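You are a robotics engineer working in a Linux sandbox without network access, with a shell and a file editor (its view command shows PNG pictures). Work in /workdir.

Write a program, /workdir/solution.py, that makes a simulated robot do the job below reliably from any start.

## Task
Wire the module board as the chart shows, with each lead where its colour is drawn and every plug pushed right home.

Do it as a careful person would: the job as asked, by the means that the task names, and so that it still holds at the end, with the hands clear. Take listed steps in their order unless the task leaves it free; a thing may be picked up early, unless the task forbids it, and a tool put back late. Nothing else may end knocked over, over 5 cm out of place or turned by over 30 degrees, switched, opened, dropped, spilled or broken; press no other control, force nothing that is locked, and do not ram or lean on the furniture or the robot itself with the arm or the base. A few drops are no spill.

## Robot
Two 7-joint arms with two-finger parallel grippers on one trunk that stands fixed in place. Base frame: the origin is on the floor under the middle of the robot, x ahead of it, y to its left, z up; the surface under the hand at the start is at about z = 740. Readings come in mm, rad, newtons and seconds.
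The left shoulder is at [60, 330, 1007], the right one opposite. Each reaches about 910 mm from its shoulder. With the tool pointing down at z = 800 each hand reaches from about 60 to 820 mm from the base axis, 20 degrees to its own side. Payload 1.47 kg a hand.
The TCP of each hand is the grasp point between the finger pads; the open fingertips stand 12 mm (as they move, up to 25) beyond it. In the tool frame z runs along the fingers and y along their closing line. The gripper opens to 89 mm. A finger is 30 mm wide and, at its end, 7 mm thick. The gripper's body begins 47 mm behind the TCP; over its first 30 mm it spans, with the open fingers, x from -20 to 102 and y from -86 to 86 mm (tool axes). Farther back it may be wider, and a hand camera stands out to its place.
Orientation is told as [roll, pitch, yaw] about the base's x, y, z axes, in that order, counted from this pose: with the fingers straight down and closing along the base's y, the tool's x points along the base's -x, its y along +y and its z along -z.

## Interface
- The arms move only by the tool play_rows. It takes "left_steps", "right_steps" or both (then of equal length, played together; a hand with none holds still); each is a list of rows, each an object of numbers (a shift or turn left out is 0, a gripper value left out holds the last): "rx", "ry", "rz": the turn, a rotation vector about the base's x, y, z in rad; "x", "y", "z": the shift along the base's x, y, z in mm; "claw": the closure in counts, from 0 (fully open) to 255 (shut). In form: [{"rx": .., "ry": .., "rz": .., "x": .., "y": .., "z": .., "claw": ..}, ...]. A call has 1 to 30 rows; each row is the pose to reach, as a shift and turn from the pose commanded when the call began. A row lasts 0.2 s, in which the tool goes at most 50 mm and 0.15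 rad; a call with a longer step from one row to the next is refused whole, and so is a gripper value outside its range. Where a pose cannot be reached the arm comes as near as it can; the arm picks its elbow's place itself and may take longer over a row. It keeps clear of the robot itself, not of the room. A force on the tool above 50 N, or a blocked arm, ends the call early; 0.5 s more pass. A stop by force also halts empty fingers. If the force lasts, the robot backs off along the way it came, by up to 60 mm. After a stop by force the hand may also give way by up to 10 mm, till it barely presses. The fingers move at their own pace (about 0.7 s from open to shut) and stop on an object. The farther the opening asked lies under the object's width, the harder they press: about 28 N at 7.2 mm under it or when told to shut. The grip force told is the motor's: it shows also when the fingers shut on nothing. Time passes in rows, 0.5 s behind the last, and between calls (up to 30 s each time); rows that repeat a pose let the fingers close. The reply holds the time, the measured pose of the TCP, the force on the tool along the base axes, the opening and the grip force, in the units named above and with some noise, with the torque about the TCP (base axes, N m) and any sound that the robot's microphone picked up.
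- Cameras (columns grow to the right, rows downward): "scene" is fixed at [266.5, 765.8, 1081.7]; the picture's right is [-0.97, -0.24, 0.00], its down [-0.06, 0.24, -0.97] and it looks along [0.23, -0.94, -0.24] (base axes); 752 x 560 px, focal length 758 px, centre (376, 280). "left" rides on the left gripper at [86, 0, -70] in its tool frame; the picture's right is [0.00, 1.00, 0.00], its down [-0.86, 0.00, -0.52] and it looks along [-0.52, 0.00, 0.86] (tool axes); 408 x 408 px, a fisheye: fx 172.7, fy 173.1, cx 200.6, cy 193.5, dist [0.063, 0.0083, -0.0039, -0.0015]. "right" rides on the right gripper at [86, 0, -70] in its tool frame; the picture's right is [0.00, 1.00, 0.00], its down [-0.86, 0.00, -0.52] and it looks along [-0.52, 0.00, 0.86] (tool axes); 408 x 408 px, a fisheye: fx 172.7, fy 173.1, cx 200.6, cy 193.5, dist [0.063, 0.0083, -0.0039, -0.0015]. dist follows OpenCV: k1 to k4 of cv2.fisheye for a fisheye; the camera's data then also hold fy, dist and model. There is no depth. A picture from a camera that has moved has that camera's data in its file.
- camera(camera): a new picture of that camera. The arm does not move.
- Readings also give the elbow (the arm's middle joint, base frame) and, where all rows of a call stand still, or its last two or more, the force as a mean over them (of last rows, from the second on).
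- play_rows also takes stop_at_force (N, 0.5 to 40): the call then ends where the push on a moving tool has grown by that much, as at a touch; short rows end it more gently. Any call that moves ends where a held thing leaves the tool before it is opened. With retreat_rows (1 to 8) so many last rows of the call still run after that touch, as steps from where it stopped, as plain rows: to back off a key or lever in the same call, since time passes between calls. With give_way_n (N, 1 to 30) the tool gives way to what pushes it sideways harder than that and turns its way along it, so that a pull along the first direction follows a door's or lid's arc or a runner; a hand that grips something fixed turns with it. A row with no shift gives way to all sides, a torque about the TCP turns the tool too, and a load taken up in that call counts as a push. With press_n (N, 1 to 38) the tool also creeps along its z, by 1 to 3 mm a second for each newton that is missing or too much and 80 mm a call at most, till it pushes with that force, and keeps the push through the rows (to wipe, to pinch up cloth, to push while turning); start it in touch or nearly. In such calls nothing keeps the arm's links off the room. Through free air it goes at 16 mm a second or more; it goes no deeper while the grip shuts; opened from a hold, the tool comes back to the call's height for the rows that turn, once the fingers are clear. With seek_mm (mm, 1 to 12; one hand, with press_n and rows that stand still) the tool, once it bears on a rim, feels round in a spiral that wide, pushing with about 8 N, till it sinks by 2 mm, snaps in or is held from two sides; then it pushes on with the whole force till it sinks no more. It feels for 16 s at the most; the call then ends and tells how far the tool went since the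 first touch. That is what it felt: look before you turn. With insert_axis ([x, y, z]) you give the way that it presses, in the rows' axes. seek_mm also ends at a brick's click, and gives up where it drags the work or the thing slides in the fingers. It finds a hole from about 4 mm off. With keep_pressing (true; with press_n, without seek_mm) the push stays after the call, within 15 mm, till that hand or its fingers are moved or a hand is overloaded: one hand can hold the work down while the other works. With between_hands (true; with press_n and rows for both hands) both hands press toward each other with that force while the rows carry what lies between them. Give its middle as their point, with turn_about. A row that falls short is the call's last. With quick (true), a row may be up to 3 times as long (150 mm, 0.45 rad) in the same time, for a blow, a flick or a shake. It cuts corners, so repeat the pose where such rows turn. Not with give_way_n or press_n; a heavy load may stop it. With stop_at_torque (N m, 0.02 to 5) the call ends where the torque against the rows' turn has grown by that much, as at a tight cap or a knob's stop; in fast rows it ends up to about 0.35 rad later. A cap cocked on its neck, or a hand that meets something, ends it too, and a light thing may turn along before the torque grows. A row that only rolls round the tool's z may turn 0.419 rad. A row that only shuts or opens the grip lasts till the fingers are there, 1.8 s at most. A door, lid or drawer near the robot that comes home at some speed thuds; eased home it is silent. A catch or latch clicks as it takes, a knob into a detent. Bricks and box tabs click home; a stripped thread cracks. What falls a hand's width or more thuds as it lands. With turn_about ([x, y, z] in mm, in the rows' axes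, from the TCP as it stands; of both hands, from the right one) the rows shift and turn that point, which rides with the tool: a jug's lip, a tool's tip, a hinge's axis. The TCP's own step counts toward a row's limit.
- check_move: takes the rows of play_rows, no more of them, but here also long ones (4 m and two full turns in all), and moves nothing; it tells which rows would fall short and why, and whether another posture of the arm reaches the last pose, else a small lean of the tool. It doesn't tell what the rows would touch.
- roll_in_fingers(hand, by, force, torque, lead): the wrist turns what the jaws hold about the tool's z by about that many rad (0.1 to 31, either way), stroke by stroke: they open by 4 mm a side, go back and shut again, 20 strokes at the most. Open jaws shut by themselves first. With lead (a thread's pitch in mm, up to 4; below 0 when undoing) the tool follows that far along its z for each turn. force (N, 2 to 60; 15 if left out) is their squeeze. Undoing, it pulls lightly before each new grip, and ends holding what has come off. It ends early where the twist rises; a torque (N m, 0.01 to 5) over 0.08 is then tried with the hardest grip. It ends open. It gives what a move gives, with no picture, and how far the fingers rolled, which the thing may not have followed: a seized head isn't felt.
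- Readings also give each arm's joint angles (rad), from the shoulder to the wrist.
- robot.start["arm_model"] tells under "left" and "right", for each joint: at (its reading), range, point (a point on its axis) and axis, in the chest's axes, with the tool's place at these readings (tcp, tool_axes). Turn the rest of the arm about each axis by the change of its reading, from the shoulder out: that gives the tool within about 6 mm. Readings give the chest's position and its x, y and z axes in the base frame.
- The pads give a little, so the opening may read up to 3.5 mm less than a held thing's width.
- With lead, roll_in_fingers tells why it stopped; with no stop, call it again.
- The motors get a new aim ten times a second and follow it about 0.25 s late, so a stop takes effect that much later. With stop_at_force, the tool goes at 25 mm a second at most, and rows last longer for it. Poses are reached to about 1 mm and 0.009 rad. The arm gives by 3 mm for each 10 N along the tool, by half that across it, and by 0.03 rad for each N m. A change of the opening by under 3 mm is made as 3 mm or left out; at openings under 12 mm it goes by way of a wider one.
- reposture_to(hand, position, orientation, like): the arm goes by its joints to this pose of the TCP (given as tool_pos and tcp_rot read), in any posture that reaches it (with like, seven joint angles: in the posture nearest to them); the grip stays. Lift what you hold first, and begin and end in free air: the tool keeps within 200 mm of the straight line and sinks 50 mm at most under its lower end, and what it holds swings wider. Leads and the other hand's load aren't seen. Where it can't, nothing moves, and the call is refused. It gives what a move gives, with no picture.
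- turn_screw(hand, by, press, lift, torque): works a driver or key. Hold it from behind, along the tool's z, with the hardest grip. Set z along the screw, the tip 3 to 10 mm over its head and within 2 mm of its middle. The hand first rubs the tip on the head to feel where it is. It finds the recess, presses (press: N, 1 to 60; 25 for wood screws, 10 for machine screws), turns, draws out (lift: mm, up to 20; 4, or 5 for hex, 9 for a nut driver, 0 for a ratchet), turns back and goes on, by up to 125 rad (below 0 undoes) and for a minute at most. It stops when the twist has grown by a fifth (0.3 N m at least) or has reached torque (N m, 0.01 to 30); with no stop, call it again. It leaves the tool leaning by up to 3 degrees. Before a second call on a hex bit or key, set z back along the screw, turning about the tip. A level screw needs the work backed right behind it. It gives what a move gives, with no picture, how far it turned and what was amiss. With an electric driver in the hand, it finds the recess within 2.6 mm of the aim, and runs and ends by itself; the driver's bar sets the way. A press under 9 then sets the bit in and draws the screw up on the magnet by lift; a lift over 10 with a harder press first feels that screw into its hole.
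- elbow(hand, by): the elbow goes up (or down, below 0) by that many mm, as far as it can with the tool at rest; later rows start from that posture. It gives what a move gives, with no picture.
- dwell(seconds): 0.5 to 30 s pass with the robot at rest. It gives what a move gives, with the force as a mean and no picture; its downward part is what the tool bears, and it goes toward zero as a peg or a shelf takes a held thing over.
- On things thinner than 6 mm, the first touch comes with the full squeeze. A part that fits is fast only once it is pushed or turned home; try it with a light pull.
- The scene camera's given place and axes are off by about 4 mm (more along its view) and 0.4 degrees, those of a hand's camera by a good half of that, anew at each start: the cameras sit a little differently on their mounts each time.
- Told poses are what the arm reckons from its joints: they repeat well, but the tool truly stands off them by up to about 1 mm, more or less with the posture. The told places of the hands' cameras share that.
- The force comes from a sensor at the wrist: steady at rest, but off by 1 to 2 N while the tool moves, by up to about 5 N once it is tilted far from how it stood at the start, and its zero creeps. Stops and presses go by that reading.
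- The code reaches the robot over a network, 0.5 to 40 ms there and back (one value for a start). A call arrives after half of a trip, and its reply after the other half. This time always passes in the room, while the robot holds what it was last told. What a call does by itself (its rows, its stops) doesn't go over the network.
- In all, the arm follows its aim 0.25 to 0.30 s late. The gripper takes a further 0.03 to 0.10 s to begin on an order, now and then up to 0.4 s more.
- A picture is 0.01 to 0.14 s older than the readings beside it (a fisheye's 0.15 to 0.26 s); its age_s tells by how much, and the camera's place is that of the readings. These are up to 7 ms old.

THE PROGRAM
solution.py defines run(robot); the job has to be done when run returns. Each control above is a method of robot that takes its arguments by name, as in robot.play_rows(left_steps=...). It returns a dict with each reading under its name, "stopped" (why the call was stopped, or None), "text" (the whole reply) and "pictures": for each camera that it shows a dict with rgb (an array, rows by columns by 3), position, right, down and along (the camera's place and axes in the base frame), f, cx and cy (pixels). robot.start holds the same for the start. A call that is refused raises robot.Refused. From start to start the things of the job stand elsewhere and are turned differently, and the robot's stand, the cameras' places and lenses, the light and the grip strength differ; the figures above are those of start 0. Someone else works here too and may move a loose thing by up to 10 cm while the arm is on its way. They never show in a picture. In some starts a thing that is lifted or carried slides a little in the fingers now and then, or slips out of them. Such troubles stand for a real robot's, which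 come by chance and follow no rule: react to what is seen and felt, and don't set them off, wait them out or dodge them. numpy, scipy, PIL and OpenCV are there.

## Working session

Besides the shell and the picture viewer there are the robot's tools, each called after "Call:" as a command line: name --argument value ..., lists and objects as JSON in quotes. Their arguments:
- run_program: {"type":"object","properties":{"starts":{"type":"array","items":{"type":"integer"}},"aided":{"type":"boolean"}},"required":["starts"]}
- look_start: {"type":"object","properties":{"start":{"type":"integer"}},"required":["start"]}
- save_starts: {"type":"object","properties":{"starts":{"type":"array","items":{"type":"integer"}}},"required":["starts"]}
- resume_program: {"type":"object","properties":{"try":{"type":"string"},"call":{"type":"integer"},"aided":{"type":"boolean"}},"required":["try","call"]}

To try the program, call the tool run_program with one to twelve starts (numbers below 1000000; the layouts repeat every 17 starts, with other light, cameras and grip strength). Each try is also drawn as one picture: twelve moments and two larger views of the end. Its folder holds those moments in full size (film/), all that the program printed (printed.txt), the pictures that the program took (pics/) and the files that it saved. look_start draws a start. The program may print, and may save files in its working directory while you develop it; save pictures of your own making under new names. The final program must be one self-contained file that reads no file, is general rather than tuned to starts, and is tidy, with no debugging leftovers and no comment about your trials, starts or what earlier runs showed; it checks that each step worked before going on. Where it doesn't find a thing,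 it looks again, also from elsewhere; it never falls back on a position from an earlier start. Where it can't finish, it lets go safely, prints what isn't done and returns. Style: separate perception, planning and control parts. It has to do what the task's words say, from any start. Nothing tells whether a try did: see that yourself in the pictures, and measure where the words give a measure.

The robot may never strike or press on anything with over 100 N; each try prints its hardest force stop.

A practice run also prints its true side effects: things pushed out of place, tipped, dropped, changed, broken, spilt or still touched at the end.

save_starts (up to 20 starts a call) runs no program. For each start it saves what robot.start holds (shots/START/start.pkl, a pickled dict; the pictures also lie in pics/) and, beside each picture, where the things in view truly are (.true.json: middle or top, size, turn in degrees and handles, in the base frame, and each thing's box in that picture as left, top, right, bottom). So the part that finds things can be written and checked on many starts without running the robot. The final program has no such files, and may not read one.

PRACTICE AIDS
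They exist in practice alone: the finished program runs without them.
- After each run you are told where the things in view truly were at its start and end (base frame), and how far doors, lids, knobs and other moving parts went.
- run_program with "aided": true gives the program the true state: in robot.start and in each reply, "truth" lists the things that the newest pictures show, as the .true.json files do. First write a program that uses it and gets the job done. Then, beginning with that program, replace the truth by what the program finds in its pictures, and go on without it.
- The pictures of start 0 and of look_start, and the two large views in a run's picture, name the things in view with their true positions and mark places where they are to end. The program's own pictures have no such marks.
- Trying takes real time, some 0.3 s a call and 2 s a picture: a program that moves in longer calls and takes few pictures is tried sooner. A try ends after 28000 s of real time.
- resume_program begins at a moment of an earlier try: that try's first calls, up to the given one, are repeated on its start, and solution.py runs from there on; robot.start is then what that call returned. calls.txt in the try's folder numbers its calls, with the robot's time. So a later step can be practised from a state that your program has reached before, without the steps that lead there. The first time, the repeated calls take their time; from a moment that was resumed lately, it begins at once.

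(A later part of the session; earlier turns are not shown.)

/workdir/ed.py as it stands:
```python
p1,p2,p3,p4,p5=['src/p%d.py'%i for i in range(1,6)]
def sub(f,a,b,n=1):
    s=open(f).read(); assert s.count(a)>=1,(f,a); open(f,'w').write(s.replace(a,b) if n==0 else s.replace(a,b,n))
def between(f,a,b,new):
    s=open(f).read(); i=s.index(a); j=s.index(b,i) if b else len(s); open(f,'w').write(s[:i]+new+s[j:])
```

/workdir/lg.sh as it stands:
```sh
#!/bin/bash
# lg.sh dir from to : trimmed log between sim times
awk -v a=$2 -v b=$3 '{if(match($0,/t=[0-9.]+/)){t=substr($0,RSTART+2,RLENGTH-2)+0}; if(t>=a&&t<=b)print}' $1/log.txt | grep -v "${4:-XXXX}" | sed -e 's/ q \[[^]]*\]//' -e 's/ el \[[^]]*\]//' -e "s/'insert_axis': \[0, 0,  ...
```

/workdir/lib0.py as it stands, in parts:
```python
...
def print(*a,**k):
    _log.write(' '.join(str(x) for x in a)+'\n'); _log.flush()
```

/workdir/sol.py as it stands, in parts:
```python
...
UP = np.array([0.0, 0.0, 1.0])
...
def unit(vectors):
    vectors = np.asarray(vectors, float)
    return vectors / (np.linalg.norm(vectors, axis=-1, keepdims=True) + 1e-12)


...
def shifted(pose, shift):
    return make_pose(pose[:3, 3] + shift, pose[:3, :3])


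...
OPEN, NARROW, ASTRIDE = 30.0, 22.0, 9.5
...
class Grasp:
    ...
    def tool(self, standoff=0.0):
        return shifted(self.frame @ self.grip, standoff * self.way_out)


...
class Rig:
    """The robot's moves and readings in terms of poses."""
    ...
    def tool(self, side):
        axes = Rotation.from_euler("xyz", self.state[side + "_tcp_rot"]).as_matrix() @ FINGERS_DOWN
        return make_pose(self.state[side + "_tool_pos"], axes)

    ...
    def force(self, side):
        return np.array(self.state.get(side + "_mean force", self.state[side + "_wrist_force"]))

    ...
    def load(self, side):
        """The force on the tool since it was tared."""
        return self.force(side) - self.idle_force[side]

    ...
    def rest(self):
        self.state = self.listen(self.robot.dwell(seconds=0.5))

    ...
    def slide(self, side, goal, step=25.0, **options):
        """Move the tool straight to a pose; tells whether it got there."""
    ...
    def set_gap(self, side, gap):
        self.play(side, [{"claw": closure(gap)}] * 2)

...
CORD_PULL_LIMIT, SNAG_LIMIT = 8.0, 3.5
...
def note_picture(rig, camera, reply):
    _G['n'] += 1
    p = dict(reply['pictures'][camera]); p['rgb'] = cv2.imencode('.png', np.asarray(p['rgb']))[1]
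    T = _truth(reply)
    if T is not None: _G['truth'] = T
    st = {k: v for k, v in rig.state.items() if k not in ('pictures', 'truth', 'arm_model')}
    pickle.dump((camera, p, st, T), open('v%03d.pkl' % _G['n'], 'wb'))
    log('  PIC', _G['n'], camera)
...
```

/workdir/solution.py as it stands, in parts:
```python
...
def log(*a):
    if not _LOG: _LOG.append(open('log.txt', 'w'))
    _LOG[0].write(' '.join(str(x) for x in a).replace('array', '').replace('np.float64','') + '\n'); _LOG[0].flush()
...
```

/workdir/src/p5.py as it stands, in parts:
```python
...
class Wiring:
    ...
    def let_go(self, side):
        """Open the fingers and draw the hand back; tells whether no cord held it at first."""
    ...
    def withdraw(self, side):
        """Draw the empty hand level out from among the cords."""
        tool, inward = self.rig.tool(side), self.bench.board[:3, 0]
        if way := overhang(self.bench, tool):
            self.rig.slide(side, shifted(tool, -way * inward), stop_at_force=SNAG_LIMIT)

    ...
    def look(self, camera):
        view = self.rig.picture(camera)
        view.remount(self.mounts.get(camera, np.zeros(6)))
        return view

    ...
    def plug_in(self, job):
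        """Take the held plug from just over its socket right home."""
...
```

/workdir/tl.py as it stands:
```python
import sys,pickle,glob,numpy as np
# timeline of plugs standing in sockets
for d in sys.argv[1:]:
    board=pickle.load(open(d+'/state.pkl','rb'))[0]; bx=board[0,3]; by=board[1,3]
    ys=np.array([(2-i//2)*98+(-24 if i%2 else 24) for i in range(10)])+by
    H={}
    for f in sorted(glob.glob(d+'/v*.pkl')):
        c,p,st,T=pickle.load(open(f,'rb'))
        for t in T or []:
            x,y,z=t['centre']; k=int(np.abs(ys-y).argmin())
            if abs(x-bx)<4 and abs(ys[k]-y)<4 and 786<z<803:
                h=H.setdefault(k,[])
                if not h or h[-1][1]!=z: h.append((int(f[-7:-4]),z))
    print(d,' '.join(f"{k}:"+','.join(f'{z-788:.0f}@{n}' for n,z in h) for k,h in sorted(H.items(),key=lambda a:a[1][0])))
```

View /workdir/v/m.png

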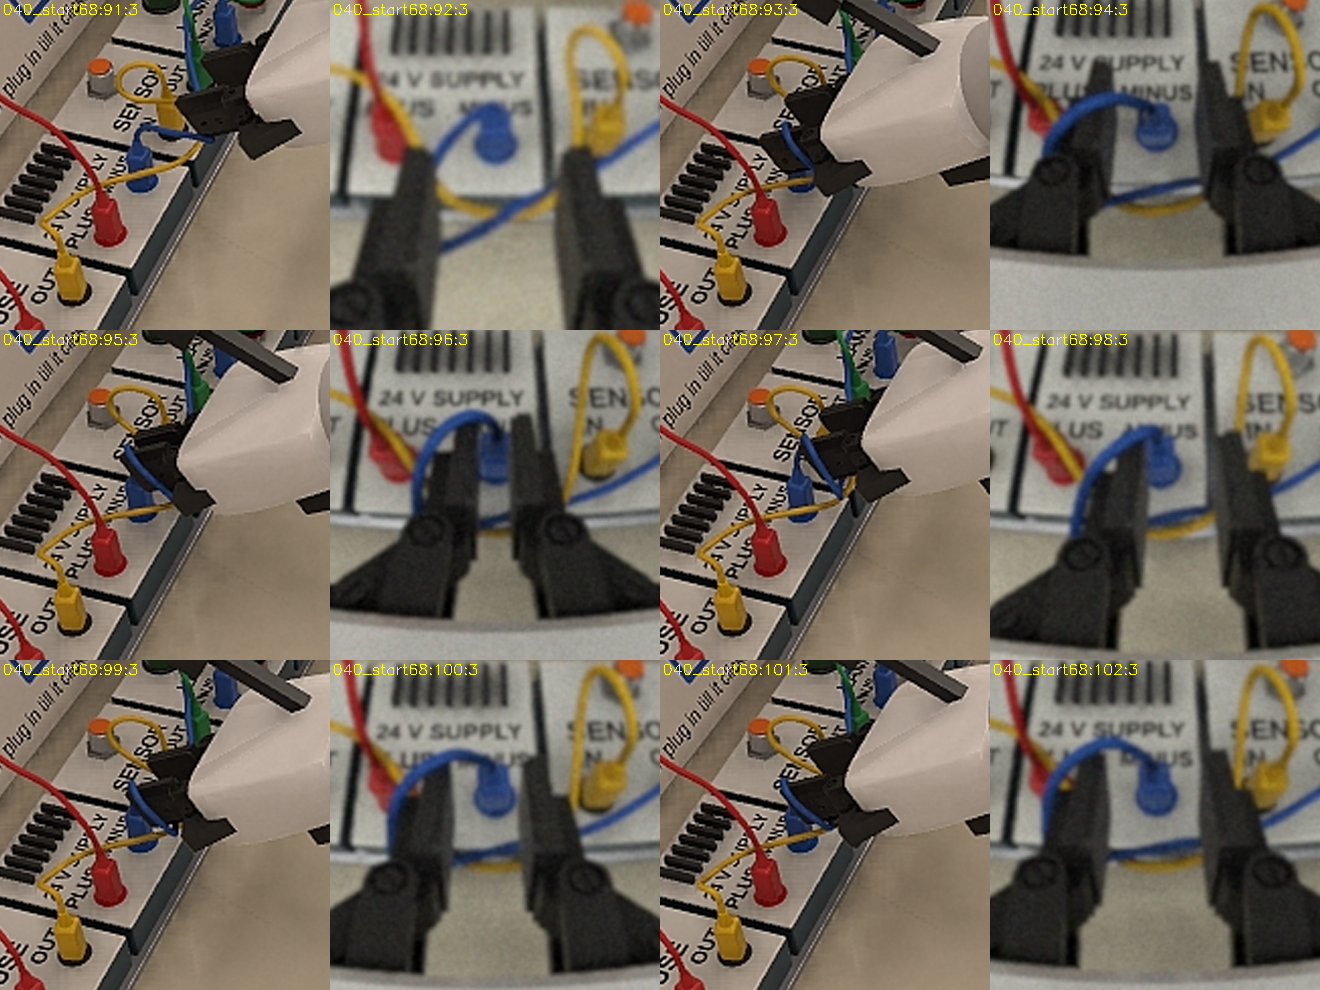

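```bash
cd /workdir && head -3 runs/040_start68/calls.txt | cut -c1-200; awk '{print}' runs/040_start68/calls.txt | grep -nE "16(2[0-9]|3[0-9]|4[0-9]|5[0-4])\.[0-9]" | cut -c1-110 | head -50; ls runs/040_start68 | grep -v "^[vh][0-9]"; cat build.py
```

```text
1 1.4 s play_rows
2 2.7 s play_rows
3 3.7 s dwell
1017:1017 1621.2 s play_rows
1018:1018 1622.3 s play_rows
1019:1019 1623.8 s play_rows
1020:1020 1624.9 s play_rows
1021:1021 1627.2 s play_rows
1022:1022 1628.3 s play_rows
1023:1023 1629.6 s play_rows
1024:1024 1629.6 s camera
1025:1025 1630.7 s dwell
1026:1026 1630.7 s camera
1027:1027 1632.0 s play_rows
1028:1028 1633.4 s play_rows
1029:1029 1634.9 s play_rows
1030:1030 1634.9 s camera
1031:1031 1635.9 s dwell
1032:1032 1636.0 s camera
1033:1033 1637.1 s play_rows
1034:1034 1638.3 s play_rows
1035:1035 1640.1 s play_rows
1036:1036 1640.1 s camera
1037:1037 1641.2 s dwell
1038:1038 1641.2 s camera
1039:1039 1642.7 s play_rows
1040:1040 1643.7 s play_rows
1041:1041 1645.0 s play_rows
1042:1042 1645.0 s camera
1043:1043 1646.1 s dwell
1044:1044 1646.1 s camera
1045:1045 1647.1 s play_rows
1046:1046 1648.2 s play_rows
1047:1047 1649.5 s play_rows
1048:1048 1649.5 s camera
1049:1049 1650.6 s dwell
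1050:1050 1650.6 s camera
1051:1051 1651.6 s play_rows
1052:1052 1652.8 s reposture_to
1053:1053 1654.7 s reposture_to
calls.txt
film
film.png
log.txt
pics
printed.txt
solution.py
state.pkl
import sys,glob,re
final='final' in sys.argv
out=''
for f in sorted(glob.glob('/workdir/src/p[0-9].py')):
    out+=open(f).read()
if final:
    out=''.join(l for l in out.splitlines(True) if '#DBG' not in l)
else:
    out+=open('/workdir/src/dbg.py').read()
open('/workdir/sol.py','w').write(out)
if 'put' in sys.argv or final: open('/workdir/solution.py','w').write(out)
```

```bash
cd /workdir && python3 - <<'EOF'
s=open('sol.py').read()
s+='''
def run(robot):
    rig = Rig.__new__(Rig); rig.robot, rig.state, rig.snapped, rig.popped, rig.idle_force = robot, robot.start, False, False, {}
    side = "left"
    def pics():
        for c in ("scene", side):
            rig.rest(); note_picture(rig, c, robot.camera(camera=c))
    start = shifted(rig.tool(side), 25 * rig.tool(side)[:3, 2])
    back, across = -start[:3, 2], start[:3, 1]
    ways = ((OPEN, back + 0.2 * UP), (ASTRIDE, back - 0.3 * UP),
            (NARROW, back + across), (NARROW, back - across), (OPEN, back + 2 * UP))
    for gap, way in ways:
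        rig.set_gap(side, gap)
        rig.slide(side, shifted(start, 90 * unit(way)), step=3, stop_at_force=7)
        print(gap, (rig.tool(side)[:3, 3] - start[:3, 3]).round(), rig.force(side), bool(rig.state["stopped"]), rig.popped)
        pics()
        if not rig.state["stopped"]: break
        rig.slide(side, shifted(start, 25 * back), step=3, stop_at_force=SNAG_LIMIT)
'''
open('solution.py','w').write(s)
EOF
```

```text
(no output)
```

Call:
resume_program --try "040_start68" --call 1051 --aided true

```text
start 68: the program ran to its end; ended at 1650 s after 6 calls; force stops 0; side effects: wt blue lead is still touched; picture: runs/041_start68/film.png
truly, at the start (base frame, mm): red lead middle [431.0, 213.0, 743.0]; red plug middle [535.0, 213.0, 747.0], turned -103.0 degrees; red plug middle [524.0, 168.0, 747.0], turned -103.0 degrees; yellow lead middle [456.0, -147.0, 743.0]; yellow plug middle [559.0, -138.0, 747.0], turned -98.0 degrees; yellow plug middle [553.0, -184.0, 747.0], turned -98.0 degrees; green lead middle [430.0, -316.0, 743.0]; green plug middle [500.0, -241.0, 747.0], turned -56.0 degrees; green plug middle [526.0, -279.0, 747.0], turned -56.0 degrees; black lead middle [425.0, 76.0, 743.0]; black plug middle [521.0, 112.0, 747.0], turned -83.0 degrees; black plug middle [527.0, 66.0, 747.0], turned -83.0 degrees; blue lead middle [463.0, -2.0, 743.0]; blue plug middle [565.0, 8.0, 747.0], turned -97.0 degrees; blue plug middle [559.0, -37.0, 747.0], turned -97.0 degrees
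truly, at the end (base frame, mm): red lead middle [691.0, 112.0, 874.0]; red plug middle [652.0, 72.0, 788.0], turned 92.0 degrees; red plug middle [652.0, 169.0, 794.0], turned 76.0 degrees; yellow lead middle [649.0, 35.0, 824.0]; yellow plug middle [652.0, -26.0, 788.0], turned 89.0 degrees; yellow plug middle [652.0, 122.0, 788.0], turned 11.0 degrees; green lead middle [660.0, -167.0, 812.0]; green plug middle [652.0, -74.0, 788.0], turned 163.0 degrees; green plug middle [652.0, -222.0, 788.0], turned 106.0 degrees; black lead middle [661.0, -197.0, 810.0]; black plug middle [652.0, -172.0, 788.0], turned 74.0 degrees; black plug middle [652.0, -270.0, 788.0], turned -74.0 degrees; blue lead middle [634.0, -12.0, 829.0]; blue plug middle [651.0, 25.0, 789.0], turned 91.0 degrees; blue plug middle [652.0, -124.0, 788.0], turned 88.0 degrees; wiring chart middle [875.0, -161.0, 873.0], turned -92.0 degrees
30.0 [-30.  -1.  16.] [ 1.2 -3.7 -4. ] True False
```

```bash
cd /workdir && python3 - <<'EOF'
s=open('solution.py').read()
s=s.replace('''        pics()
        if not rig.state["stopped"]: break''','''        stopped = rig.state["stopped"]
        pics()
        if not stopped: break''')
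open('solution.py','w').write(s)
EOF
```

```text
(no output)
```

Call:
resume_program --try "040_start68" --call 1051 --aided true

```text
start 68: the program ran to its end; ended at 1659 s after 13 calls; force stops 0; side effects: wt blue lead is still touched; picture: runs/042_start68/film.png
truly, at the start (base frame, mm): red lead middle [431.0, 213.0, 743.0]; red plug middle [535.0, 213.0, 747.0], turned -103.0 degrees; red plug middle [524.0, 168.0, 747.0], turned -103.0 degrees; yellow lead middle [456.0, -147.0, 743.0]; yellow plug middle [559.0, -138.0, 747.0], turned -98.0 degrees; yellow plug middle [553.0, -184.0, 747.0], turned -98.0 degrees; green lead middle [430.0, -316.0, 743.0]; green plug middle [500.0, -241.0, 747.0], turned -56.0 degrees; green plug middle [526.0, -279.0, 747.0], turned -56.0 degrees; black lead middle [425.0, 76.0, 743.0]; black plug middle [521.0, 112.0, 747.0], turned -83.0 degrees; black plug middle [527.0, 66.0, 747.0], turned -83.0 degrees; blue lead middle [463.0, -2.0, 743.0]; blue plug middle [565.0, 8.0, 747.0], turned -97.0 degrees; blue plug middle [559.0, -37.0, 747.0], turned -97.0 degrees
truly, at the end (base frame, mm): red lead middle [691.0, 112.0, 874.0]; red plug middle [652.0, 72.0, 788.0], turned 92.0 degrees; red plug middle [652.0, 169.0, 794.0], turned 76.0 degrees; yellow lead middle [640.0, 32.0, 822.0]; yellow plug middle [652.0, -26.0, 788.0], turned 89.0 degrees; yellow plug middle [652.0, 122.0, 788.0], turned 11.0 degrees; green lead middle [660.0, -167.0, 812.0]; green plug middle [651.0, -74.0, 788.0], turned 164.0 degrees; green plug middle [652.0, -222.0, 788.0], turned 106.0 degrees; black lead middle [661.0, -197.0, 810.0]; black plug middle [652.0, -172.0, 788.0], turned 74.0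 degrees; black plug middle [652.0, -270.0, 788.0], turned -74.0 degrees; blue lead middle [620.0, -16.0, 824.0]; blue plug middle [651.0, 24.0, 789.0], turned 91.0 degrees; blue plug middle [652.0, -123.0, 788.0], turned 88.0 degrees; wiring chart middle [875.0, -161.0, 873.0], turned -92.0 degrees
30.0 [-30.  -2.  16.] [ 1.1 -3.9 -4.2] True False
9.5 [-86.  -2.  21.] [ 2.9 -3.2 -0.9] False False
```

```bash
cd /workdir && python3 tl.py runs/040_start68; python3 - <<'EOF'
import pickle,glob
for f in sorted(glob.glob('runs/040_start68/v*.pkl'))[66:110]:
    c,p,st,T=pickle.load(open(f,'rb'))
    print(f[-7:-4],c,round(st['time']),[t['centre'] for t in T or [] if t['name']=='red plug'])
EOF
./lg.sh runs/040_start68 1000 1064 "^SURVEY" | cut -c1-150 | tail -32
```

```text
runs/040_start68 3:0@22,1@93,0@139,1@141 6:0@27,1@79,0@93 4:0@32 1:0@37 7:0@44 9:0@66 8:0@74 5:0@79 0:0@86 2:0@91
067 scene 973 [[535.0, 213.0, 747.0], [524.0, 168.0, 747.0]]
068 left 982 [[535.0, 213.0, 747.0], [524.0, 168.0, 747.0]]
069 left 986 [[535.0, 213.0, 747.0], [524.0, 168.0, 747.0]]
070 scene 986 [[535.0, 213.0, 747.0], [524.0, 168.0, 747.0]]
071 right 997 [[535.0, 213.0, 747.0], [524.0, 168.0, 747.0]]
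072 right 1001 [[535.0, 213.0, 747.0], [524.0, 168.0, 747.0]]
073 right 1024 [[535.0, 213.0, 747.0], [524.0, 168.0, 747.0]]
074 right 1064 [[535.0, 213.0, 747.0], [524.0, 168.0, 747.0]]
075 scene 1064 [[535.0, 213.0, 747.0], [524.0, 168.0, 747.0]]
076 right 1069 [[535.0, 213.0, 747.0], [524.0, 168.0, 747.0]]
077 right 1072 [[535.0, 213.0, 747.0], [524.0, 168.0, 747.0]]
078 right 1092 [[535.0, 213.0, 747.0], [524.0, 168.0, 747.0]]
079 scene 1191 [[535.0, 213.0, 747.0], [524.0, 168.0, 747.0]]
080 right 1192 [[535.0, 213.0, 747.0], [524.0, 168.0, 747.0]]
081 right 1203 [[535.0, 213.0, 747.0], [524.0, 168.0, 747.0]]
082 scene 1203 [[535.0, 213.0, 747.0], [524.0, 168.0, 747.0]]
083 left 1214 [[535.0, 213.0, 747.0], [524.0, 168.0, 747.0]]
084 left 1218 [[535.0, 213.0, 747.0], [524.0, 168.0, 747.0]]
085 left 1244 [[506.0, 82.0, 749.0], [652.0, 171.0, 818.0]]
086 left 1283 [[515.0, 83.0, 749.0], [652.0, 170.0, 788.0]]
087 scene 1283 [[515.0, 83.0, 749.0], [652.0, 170.0, 788.0]]
088 left 1287 [[515.0, 83.0, 749.0], [652.0, 170.0, 788.0]]
089 left 1289 [[515.0, 83.0, 749.0], [652.0, 170.0, 788.0]]
090 left 1307 [[651.0, 73.0, 819.0], [652.0, 170.0, 788.0]]
091 scene 1422 [[652.0, 72.0, 788.0], [652.0, 170.0, 788.0]]
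092 left 1423 [[652.0, 72.0, 788.0], [652.0, 170.0, 788.0]]
093 scene 1630 [[652.0, 72.0, 788.0], [652.0, 170.0, 788.0]]
094 left 1631 [[652.0, 72.0, 788.0], [652.0, 170.0, 788.0]]
095 scene 1635 [[652.0, 72.0, 788.0], [652.0, 170.0, 788.0]]
096 left 1636 [[652.0, 72.0, 788.0], [652.0, 170.0, 788.0]]
097 scene 1640 [[652.0, 72.0, 788.0], [652.0, 170.0, 788.0]]
098 left 1641 [[652.0, 72.0, 788.0], [652.0, 170.0, 788.0]]
099 scene 1645 [[652.0, 72.0, 788.0], [652.0, 170.0, 788.0]]
100 left 1646 [[652.0, 72.0, 788.0], [652.0, 170.0, 788.0]]
101 scene 1650 [[652.0, 72.0, 788.0], [652.0, 170.0, 788.0]]
102 left 1651 [[652.0, 72.0, 788.0], [652.0, 170.0, 788.0]]
103 left 1960 [[652.0, 72.0, 788.0], [652.0, 170.0, 788.0]]
104 scene 1960 [[652.0, 72.0, 788.0], [652.0, 170.0, 788.0]]
105 left 1964 [[652.0, 72.0, 788.0], [652.0, 170.0, 788.0]]
106 scene 1964 [[652.0, 72.0, 788.0], [652.0, 170.0, 788.0]]
107 right 1976 [[652.0, 72.0, 788.0], [652.0, 170.0, 788.0]]
108 scene 1976 [[652.0, 72.0, 788.0], [652.0, 170.0, 788.0]]
109 right 1979 [[652.0, 72.0, 788.0], [652.0, 170.0, 788.0]]
110 scene 1979 [[652.0, 72.0, 788.0], [652.0, 170.0, 788.0]]
 t=1020.3 r swing [518.3 -198.6 916.] F [0.5 1.1 -1.3] g14.0 dq0.18 
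 t=1022.2 r swing [575. -227.4 855.6] F [0.6 0.8 -1.6] g14.0 dq0.01 
 t=1023.2 r swing [629.8 -227.2 837.9] F [0.4 1. -0.9] g14.0 dq0.01 
 PIC 73 right
 HOLD2 g14.0 est [0. 0. 0.] [-0. 0.] m0.00 true [1.6 0.1 0.4] tilt 1
 t=1026.6 r rows4 [629.7 -227.1 823.9] F [0.4 0.4 -1.3] g14.0 {'stop_at_force': 6} 
 t=1030.4 r rows7 [627.7 -228.4 809.6] F [-1.09 -0.38 5.38] g14.0 {'press_n': 12.0, 'seek_mm': 6} went [-2.0, -0.7, -11.0]|STOP sank
 t=1031.5 r rows3 [627.9 -228.9 809.7] F [-0.44 3.75 0.19] g14.0 
 t=1032.7 r rows3 [627.6 -228. 809.8] F [1.97 -1.85 -0.46] g14.0 
 t=1033.8 r rows3 [627.7 -228.4 809.8] F [0.89 -0.01 -0.44] g14.0 
 t=1035.0 r rows3 [628.6 -228.3 810.2] F [-3.29 -0.49 6.23] g14.0 
 t=1036.2 r rows3 [628.7 -228.6 809.9] F [-3.28 -0.34 10.68] g14.0 
 t=1037.3 r rows3 [628.9 -228.2 805.4] F [-0.2 -0.22 8.56] g14.0 heard: snap
 t=1038.8 r rows5 [628.8 -228.3 805.4] F [0.3 -0.24 1.48] g14.0 
PRESSED True True [-1. -1.2 -0.4]
 t=1040.0 r rows2 [628.9 -228.4 804.5] F [0.45 0.45 -0.57] g19.9 
 t=1042.3 r rows2 [640.1 -224.2 842.2] F [0.9 0.6 -0.9] g19.9 {'stop_at_force': 6} 
 t=1043.4 r rows2 [640.2 -224.2 842.3] F [0.78 0.57 -0.97] g10.1 
 t=1046.3 r rows16 [640.8 -224.9 833.4] F [0.8 0.3 0.] g10.1 {'stop_at_force': 4.0} STOP force
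 TAMPED 0.3 10.1
 t=1047.4 r rows2 [640.8 -224.9 833.3] F [0.7 0.55 -0.68] g19.9 
 t=1048.3 r rows1 [640.1 -224.1 842.1] F [0.9 0.6 -1.3] g19.9 {'stop_at_force': 6} 
 t=1049.5 r rows2 [640.2 -223.8 842.1] F [0.86 0.8 -0.93] g10.1 
 t=1052.2 r rows15 [640.2 -225.1 833.4] F [0.4 0.1 -0.5] g10.1 {'stop_at_force': 4.0} STOP force
 TAMPED 0.3 10.1
 t=1053.3 r rows2 [640.6 -224. 833.4] F [0.52 0.57 -0.77] g30.0 
 t=1059.7 r rows29 [572.2 -243.7 890.4] F [0.7 0.6 -1.1] g30.0 {'stop_at_force': 3.5} 
 t=1061.1 r swing [485. -139.5 871.7] F [0.8 0.8 -0.9] g30.0 dq0.09 
 t=1062.5 r swing [408.3 -151.9 876.9] F [0.5 0.4 -0.9] g30.0 dq0.04 
 PIC 74 right
 PIC 75 scene
JOB t=1064 green [-92. -138. -29.] h170 p-0 r lean14 d0 a-1 r0 o30 -> 5 f-15 turn-5 c4.0
```

```bash
cd /workdir && python3 - <<'EOF'
from ed import *
between(p5,'''    def let_go(self, side):''','''    def withdraw(self, side):''','''    def let_go(self, side):
        """Open the fingers and draw the hand back; if a cord holds it, other ways, then harder."""
        rig, start = self.rig, self.rig.tool(side)
        back, across = -start[:3, 2], start[:3, 1]
        ways = ((OPEN, back + 0.2 * UP), (ASTRIDE, back - 0.3 * UP),
                (NARROW, back + across), (NARROW, back - across), (OPEN, back + 2 * UP))
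        for limit in (SNAG_LIMIT, 2 * SNAG_LIMIT):
            for gap, way in ways:
                rig.set_gap(side, gap)
                rig.slide(side, shifted(start, 90 * unit(way)), step=3, stop_at_force=limit)
                if not rig.state["stopped"]:
                    return
                log("NO: SNAG", (rig.tool(side)[:3, 3] - start[:3, 3]).round())  #DBG
                self.look("scene"), self.look(side)  #DBG
                rig.slide(side, shifted(start, 25 * back), step=3, stop_at_force=SNAG_LIMIT)
            self.unsure.update(self.bench.seated)

''')
between(p5,'''        self.unsure.add(number)
        if not present:''','''    def plug_in(self, job):''','''        if not present:
            log("NO PLUG in", number, rig.gap(side))  #DBG
            del self.bench.seated[number]
        elif home:
            self.proven.add(plug)
            self.unsure.discard(number)
        self.let_go(side)

''')
EOF
grep -n "unsure\|let_go" src/p5.py; python3 build.py final && python3 lint.py; awk 'length>100' solution.py | wc -l; grep -n "DBG\|log(\|note_" solution.py; cp -r src old/src_043; cp solution.py old/final_043.py; wc solution.py
```

```text
33:        self.unsure, self.proven = set(), set()
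64:    def let_go(self, side):
79:            self.unsure.update(self.bench.seated)
350:                self.let_go(side)
359:        self.let_go(side)
367:            self.let_go(job.side)
487:            self.unsure.discard(number)
488:        self.let_go(side)
496:        self.unsure.add(job.socket)
519:                self.let_go(job.side)
548:        self.unsure.add(number)
553:                log("REPRESSED", number, number not in self.unsure, number in self.bench.seated)  #DBG
577:        self.unsure &= set(bench.seated)
583:        self.unsure.update(self.bench.seated)
594:        doubted = self.unsure - set(self.bench.seated)
598:            self.unsure.update(doubted)
602:        return [number for number in sorted(self.unsure & set(self.bench.seated))
632:            elif number in self.unsure:
639:                self.let_go(side)
unused top ['run']
0
376:            if np.abs(np.log(np.abs(steps[1:] / steps[:-1]))).max() < 0.3:
 2017 11067 95139 solution.py
```

```bash
cd /workdir && sed -n 1,40p solution.py; grep -n "^ *#" solution.py | grep -v "====\|# ----" | cut -c1-140; grep -n -i -E "start [0-9]|trial|earlier run|debug|truth|open\(|pickle|todo|sleep" solution.py; grep -n "print(" solution.py
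```

```text
"""Wire a module board as its chart shows, with every plug pushed home.

The hand cameras are calibrated on the board's sockets and the wiring is read off the chart.
Each plug is then taken where it lies, stood on its nose and pressed in till it clicks.
Lengths are in mm and angles in rad; a pose is a 4 x 4 matrix in the base frame.
"""
import itertools
from collections import Counter
from copy import copy
from dataclasses import dataclass, field, replace
from functools import lru_cache

import cv2
import numpy as np
from scipy.optimize import least_squares
from scipy.spatial.transform import Rotation

# ======================================================================================
# Shapes and geometry
# ======================================================================================

COLOURS = ("red", "yellow", "green", "blue", "black")
SIDES = {"left": 1, "right": -1}
OTHER_SIDE = {"left": "right", "right": "left"}
DEG = np.pi / 180
UP = np.array([0.0, 0.0, 1.0])
FINGERS_DOWN = np.diag([-1.0, 1.0, -1.0])
BENCH_HEIGHT = 740.0

# A plug's frame has its origin in the middle and x toward the nose.
TIP, FRONT, REAR, TAIL = 28.0, 12.0, -18.0, -28.0
BODY_HALF, NOSE_RADIUS, CORD_RADIUS = 7.0, 4.0, 2.0
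CORD_LENGTH = 300.0

# The board's frame has its origin amid the row of sockets, x toward the chart and z up.
SOCKETS = np.array([[0.0, (2 - i // 2) * 98 + (-24 if i % 2 else 24), 0.0] for i in range(10)])
RING_RADIUS = 11.0
BENCH = -36.0
MODULES = np.array([[-26.0, -243.0, BENCH], [84.0, 243.0, -1.0]])
BASE_PLATE = np.array([[-31.0, -265.0, BENCH], [90.0, 265.0, BENCH + 4]])
19:# Shapes and geometry
30:# A plug's frame has its origin in the middle and x toward the nose.
35:# The board's frame has its origin amid the row of sockets, x toward the chart and z up.
175:# Perception
455:# Probes on and around a plug: along its axis, across it, and whether the plug is there.
663:# Planning
670:# Over the sockets: where a lead held by one plug dangles free, and where it just touches the bench.
673:# By how much the empty hand may be raised at the start and at the goal of a move.
676:# Ways of gripping with what they cost: the hand's lean over the cord in degrees, and how much
677:# deeper than the bench would allow the fingers reach at which opening.
683:# What the arms keep off, in the board's frame: the board, the chart and the bench's flanks.
1171:# Control
1175:# The steps of a push or pull: the force, and how many degrees the plug is rocked ahead and aside.
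1397:# The job
1400:# Viewpoints: x, y, height over the bench, heading, lean, and the camera's turn about the fingers.
1401:# Those for the calibration are the left hand's, and are mirrored for the right one.
1405:# Those for finding plugs are counted from the place of interest, the first from before the board.
548:        def misses(trial):
549:            poses = poses_of(trial * spread)
550:            return np.concatenate([patch.misses(poses) for patch in patches] + [trial])
1954:            print(f"Setback with the {job.plug.colour} lead: {setback}.")
2014:        print("The work was broken off:", reason)
2017:    print("\n".join(wiring.shortcomings()) or "The board is wired, with every plug home.")
```

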